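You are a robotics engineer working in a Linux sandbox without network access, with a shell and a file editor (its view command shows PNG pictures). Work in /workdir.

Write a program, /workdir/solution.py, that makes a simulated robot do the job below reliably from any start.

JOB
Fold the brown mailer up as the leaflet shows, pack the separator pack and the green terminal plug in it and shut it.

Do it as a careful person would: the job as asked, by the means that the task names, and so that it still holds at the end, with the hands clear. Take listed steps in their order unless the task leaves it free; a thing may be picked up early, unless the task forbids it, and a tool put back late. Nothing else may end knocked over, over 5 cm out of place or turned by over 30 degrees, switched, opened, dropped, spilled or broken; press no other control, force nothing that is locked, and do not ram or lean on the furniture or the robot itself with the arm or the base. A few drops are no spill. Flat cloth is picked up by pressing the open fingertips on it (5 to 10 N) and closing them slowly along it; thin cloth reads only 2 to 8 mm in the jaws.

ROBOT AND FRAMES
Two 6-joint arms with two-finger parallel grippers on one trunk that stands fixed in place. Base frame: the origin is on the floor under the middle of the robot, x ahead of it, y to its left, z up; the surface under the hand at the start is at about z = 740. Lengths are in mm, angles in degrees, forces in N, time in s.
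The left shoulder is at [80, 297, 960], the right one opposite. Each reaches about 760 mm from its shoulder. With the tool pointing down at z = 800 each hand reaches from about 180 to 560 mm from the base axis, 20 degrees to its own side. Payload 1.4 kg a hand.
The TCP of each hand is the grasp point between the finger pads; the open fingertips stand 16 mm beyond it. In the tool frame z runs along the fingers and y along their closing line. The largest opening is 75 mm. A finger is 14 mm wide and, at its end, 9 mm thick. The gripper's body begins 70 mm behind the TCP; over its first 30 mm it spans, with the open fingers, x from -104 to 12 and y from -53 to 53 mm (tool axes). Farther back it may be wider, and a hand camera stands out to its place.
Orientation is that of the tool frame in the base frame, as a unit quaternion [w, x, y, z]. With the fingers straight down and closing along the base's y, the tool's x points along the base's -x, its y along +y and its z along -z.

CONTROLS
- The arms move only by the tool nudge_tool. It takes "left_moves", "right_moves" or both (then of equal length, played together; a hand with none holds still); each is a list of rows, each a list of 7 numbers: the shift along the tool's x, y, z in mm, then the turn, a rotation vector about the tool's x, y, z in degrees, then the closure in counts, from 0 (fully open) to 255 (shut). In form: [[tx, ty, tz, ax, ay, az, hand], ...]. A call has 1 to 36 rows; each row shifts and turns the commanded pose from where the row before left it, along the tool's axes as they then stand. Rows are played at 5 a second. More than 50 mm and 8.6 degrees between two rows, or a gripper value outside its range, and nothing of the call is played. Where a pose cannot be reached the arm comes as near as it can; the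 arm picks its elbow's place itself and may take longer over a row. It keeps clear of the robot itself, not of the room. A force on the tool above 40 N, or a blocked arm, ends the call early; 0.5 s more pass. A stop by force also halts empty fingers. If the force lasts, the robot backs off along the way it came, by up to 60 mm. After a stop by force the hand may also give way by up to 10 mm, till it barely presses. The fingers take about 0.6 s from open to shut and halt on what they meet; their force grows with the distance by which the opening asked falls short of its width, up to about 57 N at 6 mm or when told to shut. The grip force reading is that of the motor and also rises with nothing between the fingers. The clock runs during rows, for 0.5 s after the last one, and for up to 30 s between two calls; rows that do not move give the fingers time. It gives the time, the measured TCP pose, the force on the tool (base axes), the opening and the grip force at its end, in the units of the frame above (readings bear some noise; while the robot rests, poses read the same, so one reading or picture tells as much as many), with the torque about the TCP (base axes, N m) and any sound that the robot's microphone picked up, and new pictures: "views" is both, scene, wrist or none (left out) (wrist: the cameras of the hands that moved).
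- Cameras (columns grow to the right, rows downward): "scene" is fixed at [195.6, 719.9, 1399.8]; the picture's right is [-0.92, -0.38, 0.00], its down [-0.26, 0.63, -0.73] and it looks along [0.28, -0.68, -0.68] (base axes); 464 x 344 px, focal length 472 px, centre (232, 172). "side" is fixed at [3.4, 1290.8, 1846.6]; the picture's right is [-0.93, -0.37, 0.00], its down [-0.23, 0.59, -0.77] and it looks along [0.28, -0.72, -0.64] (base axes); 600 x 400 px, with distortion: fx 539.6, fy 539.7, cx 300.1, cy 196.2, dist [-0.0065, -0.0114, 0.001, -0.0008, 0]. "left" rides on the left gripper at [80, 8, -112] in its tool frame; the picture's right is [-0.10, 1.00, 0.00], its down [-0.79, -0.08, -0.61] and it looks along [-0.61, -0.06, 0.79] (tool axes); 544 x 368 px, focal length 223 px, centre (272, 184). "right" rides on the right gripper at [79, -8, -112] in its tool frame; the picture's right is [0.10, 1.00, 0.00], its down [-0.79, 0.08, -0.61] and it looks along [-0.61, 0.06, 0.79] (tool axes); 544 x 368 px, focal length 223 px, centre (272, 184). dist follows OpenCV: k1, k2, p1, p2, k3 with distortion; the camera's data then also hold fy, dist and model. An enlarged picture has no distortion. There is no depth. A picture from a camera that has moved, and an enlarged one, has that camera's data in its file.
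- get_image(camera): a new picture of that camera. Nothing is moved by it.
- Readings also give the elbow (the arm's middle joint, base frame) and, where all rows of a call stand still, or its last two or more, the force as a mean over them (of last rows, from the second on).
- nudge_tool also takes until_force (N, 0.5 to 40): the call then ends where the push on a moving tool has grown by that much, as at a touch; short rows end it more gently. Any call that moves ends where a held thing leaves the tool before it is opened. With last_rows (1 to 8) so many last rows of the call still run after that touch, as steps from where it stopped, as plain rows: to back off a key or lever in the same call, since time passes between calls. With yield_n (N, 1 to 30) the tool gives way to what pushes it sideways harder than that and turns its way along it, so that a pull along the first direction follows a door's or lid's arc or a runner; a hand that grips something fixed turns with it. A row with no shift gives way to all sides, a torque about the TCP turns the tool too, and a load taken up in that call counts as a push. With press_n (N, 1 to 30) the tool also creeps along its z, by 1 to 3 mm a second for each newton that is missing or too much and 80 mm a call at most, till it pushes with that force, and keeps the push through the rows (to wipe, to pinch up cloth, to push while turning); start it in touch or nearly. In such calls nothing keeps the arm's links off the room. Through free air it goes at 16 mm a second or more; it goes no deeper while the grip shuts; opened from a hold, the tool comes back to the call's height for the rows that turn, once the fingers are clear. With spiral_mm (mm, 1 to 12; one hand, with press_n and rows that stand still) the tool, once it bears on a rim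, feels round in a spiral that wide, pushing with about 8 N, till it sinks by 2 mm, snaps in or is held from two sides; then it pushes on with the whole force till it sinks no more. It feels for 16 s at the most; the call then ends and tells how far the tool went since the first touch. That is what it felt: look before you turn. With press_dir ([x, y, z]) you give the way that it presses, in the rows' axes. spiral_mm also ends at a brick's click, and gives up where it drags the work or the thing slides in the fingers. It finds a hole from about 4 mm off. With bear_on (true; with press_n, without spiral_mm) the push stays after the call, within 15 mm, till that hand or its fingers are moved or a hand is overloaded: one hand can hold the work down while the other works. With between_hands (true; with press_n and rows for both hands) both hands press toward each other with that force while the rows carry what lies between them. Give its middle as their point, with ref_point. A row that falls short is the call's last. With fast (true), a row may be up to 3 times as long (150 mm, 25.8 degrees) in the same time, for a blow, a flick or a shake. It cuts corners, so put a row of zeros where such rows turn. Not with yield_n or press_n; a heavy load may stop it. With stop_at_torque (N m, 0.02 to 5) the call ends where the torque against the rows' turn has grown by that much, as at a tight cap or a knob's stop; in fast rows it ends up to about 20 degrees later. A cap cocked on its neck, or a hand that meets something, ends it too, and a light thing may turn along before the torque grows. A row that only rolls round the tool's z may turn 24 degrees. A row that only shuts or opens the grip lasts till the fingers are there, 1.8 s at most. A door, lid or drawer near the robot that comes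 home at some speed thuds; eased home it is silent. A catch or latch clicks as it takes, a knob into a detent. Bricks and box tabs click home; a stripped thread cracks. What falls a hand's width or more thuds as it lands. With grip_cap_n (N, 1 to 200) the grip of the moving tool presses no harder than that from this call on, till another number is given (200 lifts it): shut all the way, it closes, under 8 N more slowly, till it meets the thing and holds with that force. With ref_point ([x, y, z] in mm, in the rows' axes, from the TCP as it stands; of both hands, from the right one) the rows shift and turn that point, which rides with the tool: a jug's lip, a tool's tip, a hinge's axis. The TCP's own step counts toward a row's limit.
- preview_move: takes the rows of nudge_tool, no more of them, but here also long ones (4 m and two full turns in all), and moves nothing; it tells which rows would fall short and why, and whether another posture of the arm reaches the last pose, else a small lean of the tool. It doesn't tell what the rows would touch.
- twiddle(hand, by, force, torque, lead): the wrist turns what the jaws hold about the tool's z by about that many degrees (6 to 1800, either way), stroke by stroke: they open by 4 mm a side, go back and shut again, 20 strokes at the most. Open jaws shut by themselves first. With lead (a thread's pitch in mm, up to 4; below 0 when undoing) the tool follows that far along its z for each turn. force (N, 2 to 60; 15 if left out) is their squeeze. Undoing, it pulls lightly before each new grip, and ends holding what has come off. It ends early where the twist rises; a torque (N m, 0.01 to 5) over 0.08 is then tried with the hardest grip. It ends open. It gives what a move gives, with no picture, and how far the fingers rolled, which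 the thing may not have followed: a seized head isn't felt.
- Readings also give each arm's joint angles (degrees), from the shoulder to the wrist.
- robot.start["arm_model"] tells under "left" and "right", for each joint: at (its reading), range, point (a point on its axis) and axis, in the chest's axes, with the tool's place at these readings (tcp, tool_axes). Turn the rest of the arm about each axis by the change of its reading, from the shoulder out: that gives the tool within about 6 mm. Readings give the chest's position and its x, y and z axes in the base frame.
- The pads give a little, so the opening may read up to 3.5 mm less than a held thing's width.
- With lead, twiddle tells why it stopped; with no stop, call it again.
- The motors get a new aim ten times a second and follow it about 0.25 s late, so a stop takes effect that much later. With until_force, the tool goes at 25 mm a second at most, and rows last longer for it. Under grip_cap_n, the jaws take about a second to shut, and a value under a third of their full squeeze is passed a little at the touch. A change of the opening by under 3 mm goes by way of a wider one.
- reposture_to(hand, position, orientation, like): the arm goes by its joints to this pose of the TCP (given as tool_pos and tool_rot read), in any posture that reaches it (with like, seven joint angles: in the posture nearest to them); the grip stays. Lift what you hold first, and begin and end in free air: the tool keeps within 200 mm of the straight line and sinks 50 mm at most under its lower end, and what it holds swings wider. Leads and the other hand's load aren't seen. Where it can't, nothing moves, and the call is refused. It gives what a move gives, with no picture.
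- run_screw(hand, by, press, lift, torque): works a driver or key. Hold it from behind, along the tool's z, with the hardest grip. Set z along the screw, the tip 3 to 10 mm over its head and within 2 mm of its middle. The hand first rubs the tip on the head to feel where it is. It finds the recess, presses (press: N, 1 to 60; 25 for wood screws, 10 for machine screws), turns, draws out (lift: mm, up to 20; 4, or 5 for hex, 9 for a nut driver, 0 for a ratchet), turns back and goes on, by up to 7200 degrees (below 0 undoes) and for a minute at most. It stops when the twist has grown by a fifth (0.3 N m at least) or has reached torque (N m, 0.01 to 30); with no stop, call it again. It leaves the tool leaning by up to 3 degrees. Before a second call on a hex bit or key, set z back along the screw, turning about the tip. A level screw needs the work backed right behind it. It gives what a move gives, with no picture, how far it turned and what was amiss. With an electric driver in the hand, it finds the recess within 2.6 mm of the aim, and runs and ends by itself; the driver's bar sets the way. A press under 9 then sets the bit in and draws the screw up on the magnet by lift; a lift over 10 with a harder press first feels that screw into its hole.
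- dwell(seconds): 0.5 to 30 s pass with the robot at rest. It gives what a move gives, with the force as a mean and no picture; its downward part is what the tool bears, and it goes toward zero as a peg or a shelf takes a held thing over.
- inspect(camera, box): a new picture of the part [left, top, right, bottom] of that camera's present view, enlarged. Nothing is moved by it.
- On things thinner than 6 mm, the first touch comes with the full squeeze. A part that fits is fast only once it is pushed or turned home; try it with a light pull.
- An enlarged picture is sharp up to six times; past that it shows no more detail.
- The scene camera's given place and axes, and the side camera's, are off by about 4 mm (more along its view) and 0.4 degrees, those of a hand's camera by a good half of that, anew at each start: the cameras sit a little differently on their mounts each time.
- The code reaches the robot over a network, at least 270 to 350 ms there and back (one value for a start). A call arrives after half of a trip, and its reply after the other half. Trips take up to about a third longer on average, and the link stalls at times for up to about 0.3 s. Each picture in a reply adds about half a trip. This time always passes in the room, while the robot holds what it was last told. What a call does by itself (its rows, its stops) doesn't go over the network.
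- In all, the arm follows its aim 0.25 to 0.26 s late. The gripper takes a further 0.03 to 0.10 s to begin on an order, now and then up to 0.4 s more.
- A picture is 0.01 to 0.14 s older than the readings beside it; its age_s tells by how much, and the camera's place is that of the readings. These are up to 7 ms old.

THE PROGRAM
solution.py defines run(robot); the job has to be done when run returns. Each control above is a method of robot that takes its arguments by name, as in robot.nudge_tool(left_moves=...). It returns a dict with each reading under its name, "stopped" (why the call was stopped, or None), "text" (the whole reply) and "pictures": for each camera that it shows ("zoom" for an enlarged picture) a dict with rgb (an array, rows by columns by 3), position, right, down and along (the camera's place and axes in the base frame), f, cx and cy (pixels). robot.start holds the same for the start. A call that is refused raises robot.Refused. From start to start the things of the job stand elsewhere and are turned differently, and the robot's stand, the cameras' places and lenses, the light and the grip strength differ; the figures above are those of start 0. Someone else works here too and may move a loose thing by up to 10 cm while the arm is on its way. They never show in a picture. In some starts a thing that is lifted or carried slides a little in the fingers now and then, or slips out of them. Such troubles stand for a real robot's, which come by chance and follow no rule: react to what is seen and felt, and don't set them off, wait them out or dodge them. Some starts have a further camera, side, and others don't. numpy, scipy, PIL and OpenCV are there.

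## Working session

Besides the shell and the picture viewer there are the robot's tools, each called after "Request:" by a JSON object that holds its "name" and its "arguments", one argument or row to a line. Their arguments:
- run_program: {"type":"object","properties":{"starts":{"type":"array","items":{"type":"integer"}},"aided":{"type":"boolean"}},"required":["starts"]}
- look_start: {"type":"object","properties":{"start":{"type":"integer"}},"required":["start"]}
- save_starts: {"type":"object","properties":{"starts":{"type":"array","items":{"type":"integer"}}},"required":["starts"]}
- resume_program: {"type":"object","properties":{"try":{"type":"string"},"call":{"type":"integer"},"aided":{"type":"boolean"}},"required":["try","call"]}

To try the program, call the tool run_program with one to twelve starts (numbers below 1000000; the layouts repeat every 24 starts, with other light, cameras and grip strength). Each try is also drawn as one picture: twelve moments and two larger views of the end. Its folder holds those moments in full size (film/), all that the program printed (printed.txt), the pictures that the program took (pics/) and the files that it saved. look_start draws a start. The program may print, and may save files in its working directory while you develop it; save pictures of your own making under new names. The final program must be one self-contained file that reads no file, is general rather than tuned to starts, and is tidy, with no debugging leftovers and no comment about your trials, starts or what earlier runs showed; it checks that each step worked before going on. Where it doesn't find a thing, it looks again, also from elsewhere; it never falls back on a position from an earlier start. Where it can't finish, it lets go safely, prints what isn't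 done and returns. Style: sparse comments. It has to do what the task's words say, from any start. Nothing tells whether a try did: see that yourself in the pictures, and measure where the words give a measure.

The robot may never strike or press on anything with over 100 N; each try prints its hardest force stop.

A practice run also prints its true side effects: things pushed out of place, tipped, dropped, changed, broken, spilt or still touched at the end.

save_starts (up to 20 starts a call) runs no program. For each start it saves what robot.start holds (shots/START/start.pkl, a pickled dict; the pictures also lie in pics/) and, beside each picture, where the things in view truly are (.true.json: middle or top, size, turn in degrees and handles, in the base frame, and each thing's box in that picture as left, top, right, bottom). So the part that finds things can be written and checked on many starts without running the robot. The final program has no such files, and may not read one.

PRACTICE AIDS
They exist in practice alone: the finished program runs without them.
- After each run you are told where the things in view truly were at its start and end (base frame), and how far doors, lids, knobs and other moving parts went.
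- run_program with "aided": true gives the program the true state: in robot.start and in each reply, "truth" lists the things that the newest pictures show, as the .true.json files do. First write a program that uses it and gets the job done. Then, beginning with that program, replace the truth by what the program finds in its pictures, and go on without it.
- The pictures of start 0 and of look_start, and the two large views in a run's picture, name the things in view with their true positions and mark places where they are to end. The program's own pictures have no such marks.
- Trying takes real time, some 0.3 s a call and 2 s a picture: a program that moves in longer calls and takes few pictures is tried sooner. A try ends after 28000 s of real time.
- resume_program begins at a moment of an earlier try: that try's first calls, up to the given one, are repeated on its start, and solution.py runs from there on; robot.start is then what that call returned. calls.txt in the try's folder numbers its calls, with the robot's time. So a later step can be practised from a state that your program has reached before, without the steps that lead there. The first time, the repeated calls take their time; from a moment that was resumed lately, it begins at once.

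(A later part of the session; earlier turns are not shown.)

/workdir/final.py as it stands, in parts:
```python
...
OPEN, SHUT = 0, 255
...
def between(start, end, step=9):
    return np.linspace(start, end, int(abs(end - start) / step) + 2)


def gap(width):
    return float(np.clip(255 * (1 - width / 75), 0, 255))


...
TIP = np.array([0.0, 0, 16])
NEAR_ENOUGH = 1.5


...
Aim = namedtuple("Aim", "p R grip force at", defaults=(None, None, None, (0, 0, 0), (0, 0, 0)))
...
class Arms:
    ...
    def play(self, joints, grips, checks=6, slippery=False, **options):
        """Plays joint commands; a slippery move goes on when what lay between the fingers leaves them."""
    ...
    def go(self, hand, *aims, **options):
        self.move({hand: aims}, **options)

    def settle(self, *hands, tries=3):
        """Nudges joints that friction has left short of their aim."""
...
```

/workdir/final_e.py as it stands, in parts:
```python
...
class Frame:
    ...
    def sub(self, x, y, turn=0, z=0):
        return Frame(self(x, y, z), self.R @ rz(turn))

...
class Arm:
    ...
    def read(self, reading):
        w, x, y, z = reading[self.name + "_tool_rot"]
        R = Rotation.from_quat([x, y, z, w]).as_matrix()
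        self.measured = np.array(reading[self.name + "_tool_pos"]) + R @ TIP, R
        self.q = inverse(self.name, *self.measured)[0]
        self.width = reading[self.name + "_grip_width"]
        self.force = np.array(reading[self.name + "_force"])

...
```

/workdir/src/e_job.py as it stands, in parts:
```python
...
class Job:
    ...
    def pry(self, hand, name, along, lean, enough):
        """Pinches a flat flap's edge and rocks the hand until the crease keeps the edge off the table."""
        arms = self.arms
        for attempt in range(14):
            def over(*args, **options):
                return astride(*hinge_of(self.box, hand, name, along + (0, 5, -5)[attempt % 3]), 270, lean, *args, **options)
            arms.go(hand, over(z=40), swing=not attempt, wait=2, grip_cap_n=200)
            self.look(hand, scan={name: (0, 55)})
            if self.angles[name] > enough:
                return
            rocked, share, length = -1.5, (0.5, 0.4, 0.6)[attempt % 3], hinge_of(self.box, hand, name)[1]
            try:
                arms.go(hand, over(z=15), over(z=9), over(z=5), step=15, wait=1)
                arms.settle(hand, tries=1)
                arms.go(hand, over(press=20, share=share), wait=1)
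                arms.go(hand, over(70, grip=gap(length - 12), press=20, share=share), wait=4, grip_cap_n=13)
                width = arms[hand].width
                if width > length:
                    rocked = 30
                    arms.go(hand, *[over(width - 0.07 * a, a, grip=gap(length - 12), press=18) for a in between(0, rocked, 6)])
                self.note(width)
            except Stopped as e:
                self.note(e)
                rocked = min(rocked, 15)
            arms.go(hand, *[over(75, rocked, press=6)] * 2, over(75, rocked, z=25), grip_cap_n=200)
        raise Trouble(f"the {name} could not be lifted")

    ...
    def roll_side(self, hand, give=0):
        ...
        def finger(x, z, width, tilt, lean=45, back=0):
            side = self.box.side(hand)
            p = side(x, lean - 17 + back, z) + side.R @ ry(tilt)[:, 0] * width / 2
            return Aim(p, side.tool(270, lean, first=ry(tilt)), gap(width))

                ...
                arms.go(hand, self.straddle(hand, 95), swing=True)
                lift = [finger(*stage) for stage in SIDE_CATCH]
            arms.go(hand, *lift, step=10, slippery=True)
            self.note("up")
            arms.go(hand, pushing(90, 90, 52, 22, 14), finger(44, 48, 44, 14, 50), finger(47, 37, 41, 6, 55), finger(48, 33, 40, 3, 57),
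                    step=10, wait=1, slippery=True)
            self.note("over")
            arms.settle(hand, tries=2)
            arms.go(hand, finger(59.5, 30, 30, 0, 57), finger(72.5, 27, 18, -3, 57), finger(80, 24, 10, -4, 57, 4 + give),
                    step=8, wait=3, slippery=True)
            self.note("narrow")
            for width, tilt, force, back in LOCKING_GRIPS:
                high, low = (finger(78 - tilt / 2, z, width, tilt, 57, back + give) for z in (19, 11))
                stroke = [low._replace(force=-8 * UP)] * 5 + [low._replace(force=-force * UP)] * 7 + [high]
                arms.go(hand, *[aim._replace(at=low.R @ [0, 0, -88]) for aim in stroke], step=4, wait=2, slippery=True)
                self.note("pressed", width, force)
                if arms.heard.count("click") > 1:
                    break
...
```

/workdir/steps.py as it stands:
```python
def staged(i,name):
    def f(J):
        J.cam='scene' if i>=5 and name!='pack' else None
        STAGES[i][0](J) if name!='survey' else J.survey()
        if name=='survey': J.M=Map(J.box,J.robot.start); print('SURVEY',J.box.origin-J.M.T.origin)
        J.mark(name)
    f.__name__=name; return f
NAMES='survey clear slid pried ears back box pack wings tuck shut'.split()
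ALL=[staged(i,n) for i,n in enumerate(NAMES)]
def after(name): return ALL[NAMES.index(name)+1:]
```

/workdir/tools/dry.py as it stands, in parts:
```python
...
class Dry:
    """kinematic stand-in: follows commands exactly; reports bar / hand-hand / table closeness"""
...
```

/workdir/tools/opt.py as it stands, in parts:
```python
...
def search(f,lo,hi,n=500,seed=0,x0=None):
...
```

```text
truly, parts that move: brown mailer tuck flap turns from 90 (shut) to 0 (open) degrees: -0 at the start, -0.2 to 112.5 on the way, 87.8 at the end; brown mailer lid turns from 90 (shut) to 0 (open) degrees: -0 at the start, -2.1 to 96.3 on the way, 91.7 at the end; brown mailer left lid wing turns from 90 (shut) to 0 (open) degrees: 0 at the start, -8.2 to 161.7 on the way, 94.5 at the end; brown mailer right lid wing turns from 90 (shut) to 0 (open) degrees: 0 at the start, 0 to 164.9 on the way, 95.7 at the end; brown mailer back wall turns from 90 (shut) to 0 (open) degrees: -0 at the start, -0.5 to 91.5 on the way, 89.2 at the end; brown mailer left back ear turns from 90 (shut) to 0 (open) degrees: 0 at the start, 0 to 172 on the way, 89.5 at the end; brown mailer right back ear turns from 90 (shut) to 0 (open) degrees: 0 at the start, 0 to 172 on the way, 89.5 at the end; brown mailer left outer wall turns from 90 (shut) to 0 (open) degrees: -0 at the start, -0.5 to 90.5 on the way, 89.6 at the end
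The mailer is folded, packed and shut.

start 154: the program ran to its end; ended at 1318 s after 845 calls; force stops 0; side effects: none; picture: runs/097_start154/film.png
truly, at the start (base frame, mm): brown mailer middle [431.0, 133.0, 741.0], turned -126.0 degrees; separator pack middle [579.0, 369.0, 749.0], turned 26.0 degrees; brown mailer inside top [434.0, 131.0, 742.0], turned -126.0 degrees; green terminal plug middle [475.0, -260.0, 749.0], turned 25.0 degrees; brown mailer right inner wall middle [326.0, -13.0, 741.0], turned to 0.0 degrees (shut 90.0, open 0.0); brown mailer right wall top middle [344.0, 13.0, 741.0], turned to 0.0 degrees (shut 90.0, open 0.0); brown mailer right outer wall middle [363.0, 39.0, 741.0], turned to -0.0 degrees (shut 90.0, open 0.0); brown mailer right front ear middle [302.0, 94.0, 741.0], turned to -0.0 degrees (shut 90.0, open 0.0); brown mailer right back ear middle [435.0, -1.0, 741.0], turned to 0.0 degrees (shut 90.0, open 0.0); brown mailer right lid wing middle [508.0, -45.0, 741.0], turned to 0.0 degrees (shut 90.0, open 0.0); brown mailer front wall middle [363.0, 182.0, 741.0], turned to 0.0 degrees (shut 90.0, open 0.0); brown mailer back wall middle [499.0, 85.0, 741.0], turned to -0.0 degrees (shut 90.0, open 0.0); brown mailer left front ear middle [426.0, 268.0, 741.0], turned to -0.0 degrees (shut 90.0, open 0.0); brown mailer lid middle [566.0, 37.0, 741.0], turned to -0.0 degrees (shut 90.0, open 0.0); brown mailer left inner wall middle [535.0, 280.0, 741.0], turned to 0.0 degrees (shut 90.0, open 0.0)
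truly, at the end (base frame, mm): brown mailer middle [454.0, -93.0, 741.0], turned -32.0 degrees; separator pack middle [426.0, -76.0, 751.0], turned 55.0 degrees; brown mailer inside top [456.0, -89.0, 742.0], turned -32.0 degrees; green terminal plug middle [474.0, -108.0, 751.0], turned 60.0 degrees; brown mailer left wall top middle [383.0, -49.0, 801.0], turned to 86.2 degrees (shut 90.0, open 0.0); brown mailer left lid wing middle [390.0, -52.0, 779.0], turned to 94.0 degrees (shut 90.0, open 0.0); brown mailer left outer wall middle [381.0, -48.0, 771.0], turned to 89.6 degrees (shut 90.0, open 0.0); brown mailer left inner wall middle [385.0, -50.0, 772.0], turned to 93.1 degrees (shut 90.0, open 0.0); brown mailer left back ear middle [399.0, -23.0, 770.0], turned to 89.5 degrees (shut 90.0, open 0.0); brown mailer tuck flap middle [428.0, -136.0, 774.0], turned to 89.0 degrees (shut 90.0, open 0.0); brown mailer front wall middle [426.0, -138.0, 771.0], turned to 91.2 degrees (shut 90.0, open 0.0); brown mailer left front ear middle [367.0, -74.0, 769.0], turned to 89.5 degrees (shut 90.0, open 0.0); brown mailer right front ear middle [510.0, -162.0, 769.0], turned to 89.5 degrees (shut 90.0, open 0.0); brown mailer right wall top middle [526.0, -137.0, 801.0], turned to 86.0 degrees (shut 90.0, open 0.0); brown mailer lid middle [455.0, -91.0, 801.0], turned to 90.7 degrees (shut 90.0, open 0.0); brown mailer right lid wing middle [519.0, -132.0, 779.0], turned to 93.5 degrees (shut 90.0, open 0.0)
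truly, parts that move: brown mailer right inner wall turns from 90 (shut) to 0 (open) degrees: 0 at the start, 0 to 129.4 on the way, 93.3 at the end; brown mailer right wall top turns from 90 (shut) to 0 (open) degrees: 0 at the start, 0 to 88.7 on the way, 86 at the end; brown mailer right outer wall turns from 90 (shut) to 0 (open) degrees: -0 at the start, -0.2 to 90.4 on the way, 89.6 at the end; brown mailer right front ear turns from 90 (shut) to 0 (open) degrees: -0 at the start, -11.4 to 157.9 on the way, 89.5 at the end; brown mailer right back ear turns from 90 (shut) to 0 (open) degrees: 0 at the start, 0 to 171.6 on the way, 89.5 at the end; brown mailer right lid wing turns from 90 (shut) to 0 (open) degrees: 0 at the start, 0 to 157.4 on the way, 93.5 at the end; brown mailer front wall turns from 90 (shut) to 0 (open) degrees: 0 at the start, 0 to 146.6 on the way, 91.2 at the end; brown mailer back wall turns from 90 (shut) to 0 (open) degrees: -0 at the start, -0.9 to 90.8 on the way, 89.1 at the end
The mailer is folded, packed and shut.
```

```bash
cd /workdir && tail -n 32 runs/097_start151/calls.txt | cut -c1-220; grep -n "left the tool" -r runs/09[3-7]*/calls.txt | wc -l; head -c 600 runs/097_start151/calls.txt
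```

```text
448 727.7 s preview_move
449 729.7 s nudge_tool
450 730.1 s preview_move
451 733.7 s nudge_tool
452 734.2 s preview_move
453 739.9 s nudge_tool
454 740.3 s preview_move
455 742.0 s nudge_tool
456 742.6 s preview_move
457 744.9 s nudge_tool
458 745.3 s get_image
459 746.7 s preview_move
460 749.6 s nudge_tool
461 750.0 s preview_move
462 752.0 s nudge_tool
463 752.5 s preview_move
464 758.6 s nudge_tool
465 759.1 s preview_move
466 762.1 s nudge_tool
467 763.2 s nudge_tool
468 764.9 s nudge_tool
469 765.4 s preview_move
470 767.6 s nudge_tool
471 769.3 s nudge_tool
472 769.7 s preview_move
473 771.8 s nudge_tool
474 773.6 s nudge_tool
475 774.0 s preview_move
476 776.1 s nudge_tool
477 777.9 s nudge_tool
478 778.3 s preview_move
479 780.4 s nudge_tool
0
1 0.6 s preview_move
2 2.8 s nudge_tool
3 3.3 s get_image
4 3.9 s get_image
5 4.5 s preview_move
6 6.8 s nudge_tool
7 7.2 s get_image
8 7.9 s get_image
9 8.6 s preview_move
10 11.1 s nudge_tool
11 11.5 s get_image
12 12.1 s get_image
13 12.8 s preview_move
14 15.2 s nudge_tool
15 15.7 s get_image
16 16.3 s get_image
17 16.9 s preview_move
18 20.2 s nudge_tool
19 20.6 s get_image
20 21.4 s get_image
21 22.1 s preview_move
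22 25.1 s nudge_tool
23 25.5 s get_image
24 26.1 s get_image
25 26.8 s preview_move
26 29.4 s nudge_tool
27 29.9 s get_image
28 30.5 s get_image
29 31.2 s preview_move
30 33.8
```

View /workdir/runs/097_start151/film.png

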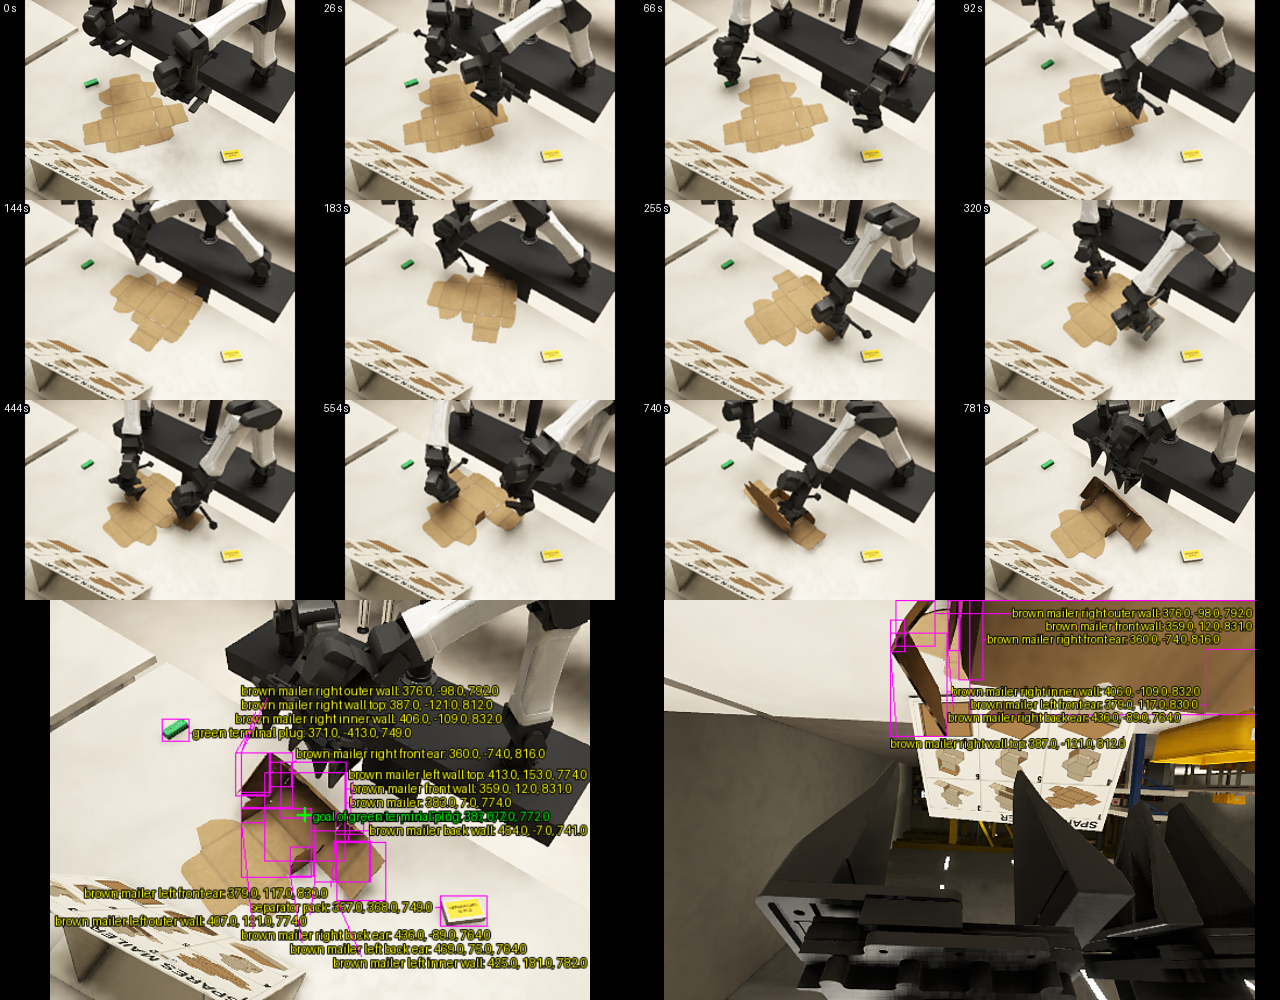

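```bash
cd /workdir && python3 - <<'E'
import glob,re,collections
C=collections.Counter()
for f in glob.glob('runs/*/log.txt'):
    L=open(f).read().splitlines()
    for i,l in enumerate(L):
        if 'STOP' in l and 'left the tool' in l:
            nxt=next((x for x in L[i+1:] if 'STOP' not in x and 'SOUND' not in x and 'ITEM' not in x),'')
            w=nxt.split()[0] if nxt.split() else ''
            C[(re.sub(r'[\d.]+','N',w), re.sub(r'\d+','N',l.split('STOP')[1])[:70])]+=1
for k,v in C.most_common(): print(v,k)
E
grep -n "slippery" src/*.py dev.py tools/*.py | cut -c1-190
```

```text
88 ('narrow', ' N stopped in row N (right hand): the held thing left the tool; the co')
58 ('narrow', ' N stopped in row N (left hand): the held thing left the tool; the com')
18 ('pressed', ' N stopped in row N (right hand): the held thing left the tool; the co')
14 ('pressed', ' N stopped in row N (left hand): the held thing left the tool; the com')
1 ('high', ' N stopped in row N (right hand): the held thing left the tool; the co')
1 ('TROUBLE', ' N stopped in row N (right hand): the held thing left the tool; the co')
1 ('N', ' N stopped in row N (right hand): the held thing left the tool; the co')
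1 ('squeezed', ' N stopped in row N (left hand): the held thing left the tool; the com')
1 ('over', ' N stopped in row N (left hand): the held thing left the tool; the com')
1 ('green', ' N stopped in row N (left hand): the held thing left the tool; the com')
src/a_base.py:311:    def play(self, joints, grips, checks=6, slippery=False, **options):
src/a_base.py:312:        """Plays joint commands; a slippery move goes on when what lay between the fingers leaves them."""
src/a_base.py:324:            return self.play(joints, grips, checks - 1, slippery, **options)
src/a_base.py:334:        if near or slippery and "left the tool" in stopped:
src/a_base.py:347:            self.play({h: joints[h][done:] for h in joints}, {h: grips[h][done:] for h in joints}, checks and 6, slippery)
src/e_job.py:207:        self.arms.go(hand, Aim(p, R, gap(arm.width + 14)), wait=3, grip_cap_n=200, slippery=True, checks=0)
src/e_job.py:457:            arms.go(hand, *lift, step=10, slippery=True)
src/e_job.py:460:                    step=10, wait=1, slippery=True)
src/e_job.py:464:                    step=8, wait=3, slippery=True)
src/e_job.py:469:                arms.go(hand, *[aim._replace(at=low.R @ [0, 0, -88]) for aim in stroke], step=4, wait=2, slippery=True)
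src/e_job.py:473:            arms.go(hand, finger(80, 20, 13, -4, 57, 4), finger(72, 32, 24, -2, 55), step=8, wait=2, slippery=True)
src/e_job.py:516:        self.arms.go(hand, Aim(force=NONE), Aim(grip=gap(24)), wait=1, slippery=True)
```

```bash
cd /workdir && cp -r src src_097 && python3 - <<'E'
import re
p='src/a_base.py'; s=open(p).read()
s=s.replace('''    def play(self, joints, grips, checks=6, slippery=False, **options):
        """Plays joint commands; a slippery move goes on when what lay between the fingers leaves them."""
''','''    def play(self, joints, grips, checks=6, pinching=False, **options):
        """Plays joint commands; they go on if card that only lay between the fingers leaves them."""
        holding = [h for h in joints if pinching or grips[h][-1] == SHUT and self[h].width > CARD_IN_JAWS]
''')
s=s.replace("return self.play(joints, grips, checks - 1, slippery, **options)","return self.play(joints, grips, checks - 1, pinching, **options)")
s=s.replace('''        if near or slippery and "left the tool" in stopped:''','''        if near or "left the tool" in stopped and not any(h + " hand" in stopped for h in holding):''')
s=s.replace("checks and 6, slippery)","checks and 6, pinching)")
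s=s.replace("NEAR_ENOUGH = 1.5\n","NEAR_ENOUGH, CARD_IN_JAWS = 1.5, 0.6\n")
open(p,'w').write(s)
p='src/e_job.py'; s=open(p).read()
s=s.replace(", slippery=True","")
s=s.replace("press=20, share=share), wait=4, grip_cap_n=13)","press=20, share=share), wait=4, grip_cap_n=13, pinching=True)")
old="""                    arms.go(hand, *[over(width - 0.07 * a, a, grip=gap(length - 12), press=18) for a in between(0, rocked, 6)])
"""
assert old in s
s=s.replace(old,"""                    rock = [over(width - 0.07 * a, a, grip=gap(length - 12), press=18) for a in between(0, rocked, 6)]
                    arms.go(hand, *rock, pinching=True)
""")
s=s.replace("""finger(80, 24, 10, -4, 57, 4 + give),
                    step=8, wait=3)""","""finger(80, 24, 10, -4, 57, 4 + give), step=8, wait=3)""")
open(p,'w').write(s)
E
diff src_097/a_base.py src/a_base.py; diff src_097/e_job.py src/e_job.py; python3 tools/build.py && python3 tools/unused.py; awk 'length>140' final.py; timeout 300 python3 tools/quick.py | tail -n 2; cat tools/dry.py | head -50
```

```text
115c115
< NEAR_ENOUGH = 1.5
---
> NEAR_ENOUGH, CARD_IN_JAWS = 1.5, 0.6
311,312c311,313
<     def play(self, joints, grips, checks=6, slippery=False, **options):
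<         """Plays joint commands; a slippery move goes on when what lay between the fingers leaves them."""
---
>     def play(self, joints, grips, checks=6, pinching=False, **options):
>         """Plays joint commands; they go on if card that only lay between the fingers leaves them."""
>         holding = [h for h in joints if pinching or grips[h][-1] == SHUT and self[h].width > CARD_IN_JAWS]
324c325
<             return self.play(joints, grips, checks - 1, slippery, **options)
---
>             return self.play(joints, grips, checks - 1, pinching, **options)
334c335
<         if near or slippery and "left the tool" in stopped:
---
>         if near or "left the tool" in stopped and not any(h + " hand" in stopped for h in holding):
347c348
<             self.play({h: joints[h][done:] for h in joints}, {h: grips[h][done:] for h in joints}, checks and 6, slippery)
---
>             self.play({h: joints[h][done:] for h in joints}, {h: grips[h][done:] for h in joints}, checks and 6, pinching)
207c207
<         self.arms.go(hand, Aim(p, R, gap(arm.width + 14)), wait=3, grip_cap_n=200, slippery=True, checks=0)
---
>         self.arms.go(hand, Aim(p, R, gap(arm.width + 14)), wait=3, grip_cap_n=200, checks=0)
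290c290
<                 arms.go(hand, over(70, grip=gap(length - 12), press=20, share=share), wait=4, grip_cap_n=13)
---
>                 arms.go(hand, over(70, grip=gap(length - 12), press=20, share=share), wait=4, grip_cap_n=13, pinching=True)
294c294,295
<                     arms.go(hand, *[over(width - 0.07 * a, a, grip=gap(length - 12), press=18) for a in between(0, rocked, 6)])
---
>                     rock = [over(width - 0.07 * a, a, grip=gap(length - 12), press=18) for a in between(0, rocked, 6)]
>                     arms.go(hand, *rock, pinching=True)
457c458
<             arms.go(hand, *lift, step=10, slippery=True)
---
>             arms.go(hand, *lift, step=10)
460c461
<                     step=10, wait=1, slippery=True)
---
>                     step=10, wait=1)
463,464c464
<             arms.go(hand, finger(59.5, 30, 30, 0, 57), finger(72.5, 27, 18, -3, 57), finger(80, 24, 10, -4, 57, 4 + give),
<                     step=8, wait=3, slippery=True)
---
>             arms.go(hand, finger(59.5, 30, 30, 0, 57), finger(72.5, 27, 18, -3, 57), finger(80, 24, 10, -4, 57, 4 + give), step=8, wait=3)
469c469
<                 arms.go(hand, *[aim._replace(at=low.R @ [0, 0, -88]) for aim in stroke], step=4, wait=2, slippery=True)
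---
>                 arms.go(hand, *[aim._replace(at=low.R @ [0, 0, -88]) for aim in stroke], step=4, wait=2)
473c473
<             arms.go(hand, finger(80, 20, 13, -4, 57, 4), finger(72, 32, 24, -2, 55), step=8, wait=2, slippery=True)
---
>             arms.go(hand, finger(80, 20, 13, -4, 57, 4), finger(72, 32, 24, -2, 55), step=8, wait=2)
516c516
<         self.arms.go(hand, Aim(force=NONE), Aim(grip=gap(24)), wait=1, slippery=True)
---
>         self.arms.go(hand, Aim(force=NONE), Aim(grip=gap(24)), wait=1)
1739 lines
unused def run
default never overridden __init__ arm
140 0
16 1.4286446571350098
ok
exec(open('/workdir/tools/clear.py').read())
class Dry:
    """kinematic stand-in: follows commands exactly; reports bar / hand-hand / table closeness"""
    class Refused(Exception): pass
    def __init__(s,start=22,verbose=True):
        s.start=pickle.load(open(f'/workdir/shots/{start}/start.pkl','rb')); s.state={}; s.t=0; s.verbose=verbose; s.hook=None; s.n=0; s.min_width=0; s.table=False
        for h in HANDS: a=Arm(h,s.start); s.state[h]=[a.measured[0]-a.measured[1]@TIP,a.measured[1],0]
    def reply(s):
        r={'stopped':None,'text':'heard: click','pictures':{},'time_s':s.t}
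        for h,(p,R,g) in s.state.items():
            r[h+'_tool_pos']=p; r[h+'_tool_rot']=np.roll(Rotation.from_matrix(R).as_quat(),1); r[h+'_grip_width']=max(75*(1-g/255),s.min_width); r[h+'_force']=[0,0,0]; r[h+'_joint angles']=[0]*7
        return r
    def preview_move(s,**k): s.t+=.35; return {'text':''}
    def reposture_to(s,**k): return s.reply()
    def dwell(s,seconds): s.t+=seconds; return s.reply()
    def nudge_tool(s,**k):
        n=max(len(k.get(h+'_moves',[])) for h in HANDS); s.t+=n*.2+.85; bad={}; s.n+=1
        for i in range(n):
            for h in HANDS:
                if h+'_moves' in k:
                    r=k[h+'_moves'][i]; p,R,_=s.state[h]; s.state[h]=[p+R@r[:3],R@rot(r[3:6]),r[6]]
            if i%3==0 or i==n-1:
                aims={h:Aim(p+R@TIP,R,g) for h,(p,R,g) in s.state.items()}; C={h:cloud(h,a) for h,a in aims.items()}
                for h,(X,L) in C.items():
                    low=X[:,2]<872
                    if low.any() and X[low,0].min()<180: bad[h[0]+'BAR']=min(bad.get(h[0]+'BAR',999),X[low,0].min())
                    nt=~np.char.startswith(L,'f0')
                    if X[nt,2].min()<748 and s.table: bad[h[0]+'table']=min(bad.get(h[0]+'table',999),X[nt,2].min()-740)
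                    m=inverse(h,aims[h].p,aims[h].R)[1]
                    if m<8: bad[h[0]+'margin']=min(bad.get(h[0]+'margin',99),m)
                    if s.hook: s.hook(h,X,L,bad)
                if np.linalg.norm(aims['left'].p-aims['right'].p)<330:
                    g=HM.gap((C['left'][0][::3],C['left'][1][::3]),(C['right'][0][::3],C['right'][1][::3]))
                    if g[0]<30: key=f'gap {g[1]}-{g[2]}'; bad[key]=min(bad.get(key,99),g[0])
        if bad and s.verbose:
            import traceback; st=[f'{f.name}:{f.lineno}' for f in traceback.extract_stack()[:-1] if f.name not in('play','move','go','g','<module>')]
            print('DRY',st[-2:],{k:round(v) for k,v in bad.items()})
        return s.reply()
exec(open('/workdir/steps.py').read())
class DryJob(Job):
    def look(s,*h,scan={},free=(),least=0):
        if 'tuck flap' in scan: return Fit(200,.9,0,s.box,s.angles)
        for n,(lo,hi) in scan.items(): s.angles[n]=s.angles.get(n,-5)+10 if hi<50 else 52 if hi<70 else 42 if 'inner' in n else 80 if n=='front wall' else 92
        return Fit(200,.9,0,s.box,s.angles)
    def find_flat(s,*h): return Fit(200,.9,0,s.box,s.angles)
    def mark(s,n): print('MARK',n,round(s.robot.t))
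def dryjob(B):
    D=Dry(22); J=DryJob(D); J.box=B; return J

def touches(J,lim=3,skip=()):
```

```bash
cd /workdir && python3 - <<'E'
import glob,re,collections
C=collections.Counter()
for f in glob.glob('runs/*/log.txt'):
    L=open(f).read().splitlines()
    for i,l in enumerate(L):
        if 'STOP' in l and 'left the tool' in l:
            nxt=next((x for x in L[i+1:] if 'STOP' not in x and 'SOUND' not in x and 'ITEM' not in x),'')
            m=re.search(r' w ([\d.]+) ([\d.]+)',nxt)
            if m and nxt.split()[0] in('narrow','pressed','over'):
                w=dict(left=float(m[1]),right=float(m[2])); h=re.search(r'\((\w+) hand',l)[1]
                C['rolling hand' if w[h]==max(w.values()) else f'holder {f} {w}']+=1
print(C)
exec(open('/workdir/tools/dry.py').read())
class Flaky(Dry):
    fire=[]
    def nudge_tool(s,**k):
        r=Dry.nudge_tool(s,**k)
        if s.fire: r['stopped']=f"stopped in row 1 ({s.fire.pop()} hand): the held thing left the tool; the commanded pose is now the measured one"
        return r
for grip,minw,pinch,want in ((gap(40),0,False,'on'),(SHUT,0,False,'on'),(SHUT,23,False,'raise'),(SHUT,1.2,False,'raise'),(gap(40),0,True,'raise')):
    D=Flaky(22,verbose=False); D.min_width=minw; A=Arms(D)
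    A.go('right',Aim(grip=grip)); A.go('left',Aim(grip=SHUT)); D.fire=['right','right']
    try: A.go('right',Aim(A['right'].aim.p-[0,0,30]),pinching=pinch); got='on'
    except Stopped: got='raise'
    print(grip,minw,pinch,got,got==want)
D=Flaky(22,verbose=False); A=Arms(D); A.go('right',Aim(grip=gap(40))); A['right'].aim=A['right'].aim._replace(p=A['right'].aim.p+[3,0,0]); D.fire=['right']; A.settle('right'); print('settle ok',D.fire)
E
cp final.py final_f.py; cp final.py solution.py
```

```text
Counter({'rolling hand': 174})
119.0 0 False on True
255 0 False on True
255 23 False raise True
255 1.2 False raise True
119.0 0 True raise True
settle ok []
```

Request:
{"name": "run_program", "arguments": {
  "starts": [151,155,156,157,158,159,160,161,162,163,164,165]
}}

```text
start 151: the program ran to its end; ended at 1374 s after 864 calls; force stops 0; side effects: none; picture: runs/098_start151/film.png
truly, at the start (base frame, mm): brown mailer middle [469.0, -5.0, 741.0], turned 144.0 degrees; separator pack middle [357.0, 368.0, 749.0], turned 137.0 degrees; brown mailer inside top [467.0, -9.0, 742.0], turned 144.0 degrees; green terminal plug middle [442.0, -306.0, 749.0], turned 157.0 degrees; brown mailer tuck flap middle [326.0, -205.0, 741.0], turned to -0.0 degrees (shut 90.0, open 0.0); brown mailer lid middle [372.0, -140.0, 741.0], turned to -0.0 degrees (shut 90.0, open 0.0); brown mailer right inner wall middle [322.0, 99.0, 741.0], turned to 0.0 degrees (shut 90.0, open 0.0); brown mailer right front ear middle [430.0, 123.0, 741.0], turned to -0.0 degrees (shut 90.0, open 0.0); brown mailer right wall top middle [348.0, 81.0, 741.0], turned to 0.0 degrees (shut 90.0, open 0.0); brown mailer right lid wing middle [290.0, -83.0, 741.0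], turned to 0.0 degrees (shut 90.0, open 0.0); brown mailer left lid wing middle [453.0, -199.0, 741.0], turned to 0.0 degrees (shut 90.0, open 0.0); brown mailer right outer wall middle [375.0, 62.0, 741.0], turned to -0.0 degrees (shut 90.0, open 0.0); brown mailer back wall middle [420.0, -73.0, 741.0], turned to -0.0 degrees (shut 90.0, open 0.0); brown mailer right back ear middle [334.0, -10.0, 741.0], turned to 0.0 degrees (shut 90.0, open 0.0); brown mailer left back ear middle [508.0, -134.0, 741.0], turned to 0.0 degrees (shut 90.0, open 0.0); brown mailer front wall middle [517.0, 62.0, 741.0], turned to 0.0 degrees (shut 90.0, open 0.0)
truly, at the end (base frame, mm): brown mailer middle [478.0, -111.0, 741.0], turned -39.0 degrees; separator pack middle [453.0, -96.0, 751.0], turned -134.0 degrees; brown mailer inside top [480.0, -108.0, 742.0], turned -39.0 degrees; green terminal plug middle [494.0, -131.0, 751.0], turned -128.0 degrees; brown mailer left wall top middle [412.0, -59.0, 801.0], turned to 87.4 degrees (shut 90.0, open 0.0); brown mailer left lid wing middle [419.0, -63.0, 777.0], turned to 94.2 degrees (shut 90.0, open 0.0); brown mailer left outer wall middle [411.0, -57.0, 771.0], turned to 89.6 degrees (shut 90.0, open 0.0); brown mailer left inner wall middle [415.0, -61.0, 772.0], turned to 92.0 degrees (shut 90.0, open 0.0); brown mailer left back ear middle [431.0, -35.0, 770.0], turned to 89.5 degrees (shut 90.0, open 0.0); brown mailer front wall middle [445.0, -153.0, 771.0], turned to 91.3 degrees (shut 90.0, open 0.0); brown mailer left front ear middle [394.0, -82.0, 769.0], turned to 89.5 degrees (shut 90.0, open 0.0); brown mailer tuck flap middle [446.0, -151.0, 770.0], turned to 86.7 degrees (shut 90.0, open 0.0); brown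 mailer right wall top middle [543.0, -164.0, 801.0], turned to 84.0 degrees (shut 90.0, open 0.0); brown mailer lid middle [479.0, -110.0, 799.0], turned to 92.8 degrees (shut 90.0, open 0.0); brown mailer right lid wing middle [537.0, -157.0, 777.0], turned to 95.3 degrees (shut 90.0, open 0.0); brown mailer right inner wall middle [541.0, -162.0, 772.0], turned to 95.3 degrees (shut 90.0, open 0.0)
truly, parts that move: brown mailer tuck flap turns from 90 (shut) to 0 (open) degrees: -0 at the start, -0 to 102.5 on the way, 86.7 at the end; brown mailer lid turns from 90 (shut) to 0 (open) degrees: -0 at the start, -1.9 to 99 on the way, 92.8 at the end; brown mailer right inner wall turns from 90 (shut) to 0 (open) degrees: 0 at the start, 0 to 127.4 on the way, 95.3 at the end; brown mailer right front ear turns from 90 (shut) to 0 (open) degrees: -0 at the start, -11.3 to 158.9 on the way, 89.5 at the end; brown mailer right wall top turns from 90 (shut) to 0 (open) degrees: 0 at the start, 0 to 87.9 on the way, 84 at the end; brown mailer right lid wing turns from 90 (shut) to 0 (open) degrees: 0 at the start, -7.1 to 164.3 on the way, 95.3 at the end; brown mailer left lid wing turns from 90 (shut) to 0 (open) degrees: 0 at the start, -0.4 to 158.1 on the way, 94.2 at the end; brown mailer right outer wall turns from 90 (shut) to 0 (open) degrees: -0 at the start, -0.2 to 90.4 on the way, 89.6 at the end
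The mailer is folded, packed and shut.

start 155: the program ran to its end; ended at 688 s after 443 calls; force stops 1, the hardest at 40 N; side effects: none; picture: runs/098_start155/film.png
truly, at the start (base frame, mm): brown mailer middle [427.0, -28.0, 741.0], turned -70.0 degrees; separator pack middle [687.0, 191.0, 749.0], turned 114.0 degrees; brown mailer inside top [430.0, -27.0, 742.0], turned -70.0 degrees; green terminal plug middle [574.0, -177.0, 749.0], turned 101.0 degrees; brown mailer right front ear middle [386.0, -157.0, 741.0], turned to -0.0 degrees (shut 90.0, open 0.0); brown mailer right inner wall middle [488.0, -198.0, 741.0], turned to 0.0 degrees (shut 90.0, open 0.0); brown mailer left inner wall middle [365.0, 141.0, 741.0], turned to 0.0 degrees (shut 90.0, open 0.0); brown mailer right wall top middle [477.0, -168.0, 741.0], turned to 0.0 degrees (shut 90.0, open 0.0)
truly, at the end (base frame, mm): brown mailer middle [406.0, 13.0, 741.0], turned -92.0 degrees; separator pack middle [367.0, 411.0, 749.0], turned -176.0 degrees; brown mailer inside top [410.0, 13.0, 742.0], turned -92.0 degrees; green terminal plug middle [395.0, -376.0, 749.0], turned 92.0 degrees; brown mailer right inner wall middle [402.0, -84.0, 807.0], turned to 63.0 degrees (shut 90.0, open 0.0); brown mailer right wall top middle [402.0, -110.0, 790.0], turned to 36.0 degrees (shut 90.0, open 0.0); brown mailer right front ear middle [372.0, -70.0, 770.0], turned to 88.8 degrees (shut 90.0, open 0.0); brown mailer right outer wall middle [402.0, -91.0, 765.0], turned to 51.5 degrees (shut 90.0, open 0.0); brown mailer front wall middle [351.0, 15.0, 771.0], turned to 87.4 degrees (shut 90.0, open 0.0); brown mailer right back ear middle [462.0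, -77.0, 777.0], turned to 77.4 degrees (shut 90.0, open 0.0); brown mailer left front ear middle [354.0, 122.0, 769.0], turned to -1.1 degrees (shut 90.0, open 0.0); brown mailer left back ear middle [467.0, 95.0, 777.0], turned to 89.0 degrees (shut 90.0, open 0.0); brown mailer back wall middle [481.0, 11.0, 761.0], turned to 42.0 degrees (shut 90.0, open 0.0); brown mailer right lid wing middle [541.0, -91.0, 817.0], turned to 0.2 degrees (shut 90.0, open 0.0); brown mailer left outer wall middle [409.0, 129.0, 741.0], turned to 0.3 degrees (shut 90.0, open 0.0); brown mailer left wall top middle [410.0, 161.0, 741.0], turned to 0.5 degrees (shut 90.0, open 0.0)
truly, parts that move: brown mailer right front ear turns from 90 (shut) to 0 (open) degrees: -0 at the start, -11.2 to 158.8 on the way, 88.8 at the end; brown mailer right inner wall turns from 90 (shut) to 0 (open) degrees: 0 at the start, 0 to 130.1 on the way, 63 at the end; brown mailer left inner wall turns from 90 (shut) to 0 (open) degrees: 0 at the start, 0 to 44.7 on the way, 17.7 at the end; brown mailer right wall top turns from 90 (shut) to 0 (open) degrees: 0 at the start, 0 to 85.1 on the way, 36 at the end; brown mailer left wall top turns from 90 (shut) to 0 (open) degrees: 0 at the start, 0 to 8 on the way, 0.5 at the end; brown mailer left outer wall turns from 90 (shut) to 0 (open) degrees: -0 at the start, -0.2 to 1.3 on the way, 0.3 at the end; brown mailer left front ear turns from 90 (shut) to 0 (open) degrees: -0 at the start, -11.2 to 0.2 on the way, -1.1 at the end; brown mailer left back ear turns from 90 (shut) to 0 (open) degrees: 0 at the start, 0 to 172 on the way, 89 at the end
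Stopped because stopped in row 13 (right hand): the force on the tool passed its limit at 40 N (the readings are from after the stop); the commanded pose is now the measured one. Not done: roll and lock the sides; pack the separator pack and the plug; fold the wings; fold the tuck; shut the lid

start 156: the program ran to its end; ended at 1201 s after 821 calls; force stops 0; side effects: none; picture: runs/098_start156/film.png
truly, at the start (base frame, mm): brown mailer middle [404.0, -66.0, 741.0], turned -88.0 degrees; separator pack middle [494.0, 114.0, 749.0], turned -82.0 degrees; brown mailer inside top [408.0, -66.0, 742.0], turned -88.0 degrees; green terminal plug middle [329.0, -353.0, 749.0], turned 175.0 degrees; brown mailer right front ear middle [325.0, -175.0, 741.0], turned to -0.0 degrees (shut 90.0, open 0.0); brown mailer right outer wall middle [407.0, -182.0, 741.0], turned to -0.0 degrees (shut 90.0, open 0.0); brown mailer right wall top middle [408.0, -214.0, 741.0], turned to -0.0 degrees (shut 90.0, open 0.0); brown mailer right inner wall middle [409.0, -246.0, 741.0], turned to 0.0 degrees (shut 90.0, open 0.0); brown mailer front wall middle [321.0, -68.0, 741.0], turned to 0.0 degrees (shut 90.0, open 0.0); brown mailer right back ear middle [489.0, -171.0, 741.0], turned to 0.0 degrees (shut 90.0, open 0.0); brown mailer back wall middle [488.0, -64.0, 741.0], turned to 0.0 degrees (shut 90.0, open 0.0); brown mailer left front ear middle [319.0, 39.0, 741.0], turned to -0.0 degrees (shut 90.0, open 0.0); brown mailer right lid wing middle [574.0, -161.0, 741.0], turned to 0.0 degrees (shut 90.0, open 0.0); brown mailer left outer wall middle [401.0, 50.0, 741.0], turned to -0.0 degrees (shut 90.0, open 0.0); brown mailer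 lid middle [570.0, -62.0, 741.0], turned to -0.0 degrees (shut 90.0, open 0.0); brown mailer left back ear middle [483.0, 43.0, 741.0], turned to 0.0 degrees (shut 90.0, open 0.0)
truly, at the end (base frame, mm): brown mailer middle [464.0, -82.0, 741.0], turned -37.0 degrees; brown mailer inside top [466.0, -79.0, 742.0], turned -37.0 degrees; green terminal plug middle [486.0, -100.0, 751.0], turned -125.0 degrees; brown mailer left wall top middle [397.0, -31.0, 801.0], turned to 86.9 degrees (shut 90.0, open 0.0); brown mailer left lid wing middle [405.0, -36.0, 778.0], turned to 97.6 degrees (shut 90.0, open 0.0); brown mailer left outer wall middle [395.0, -30.0, 771.0], turned to 89.6 degrees (shut 90.0, open 0.0); brown mailer left inner wall middle [399.0, -33.0, 772.0], turned to 92.4 degrees (shut 90.0, open 0.0); brown mailer left back ear middle [415.0, -7.0, 770.0], turned to 89.5 degrees (shut 90.0, open 0.0); brown mailer left front ear middle [379.0, -55.0, 769.0], turned to 89.5 degrees (shut 90.0, open 0.0); brown mailer front wall middle [432.0, -124.0, 771.0], turned to 90.9 degrees (shut 90.0, open 0.0); brown mailer tuck flap middle [433.0, -123.0, 773.0], turned to 88.3 degrees (shut 90.0, open 0.0); brown mailer right front ear middle [513.0, -156.0, 769.0], turned to 89.5 degrees (shut 90.0, open 0.0); brown mailer lid middle [465.0, -81.0, 800.0], turned to 91.3 degrees (shut 90.0, open 0.0); brown mailer right wall top middle [531.0, -132.0, 801.0], turned to 84.9 degrees (shut 90.0, open 0.0); brown mailer right lid wing middle [524.0, -127.0, 778.0], turned to 95.5 degrees (shut 90.0, open 0.0); brown mailer right inner wall middle [528.0, -131.0, 772.0], turned to 94.4 degrees (shut 90.0, open 0.0)
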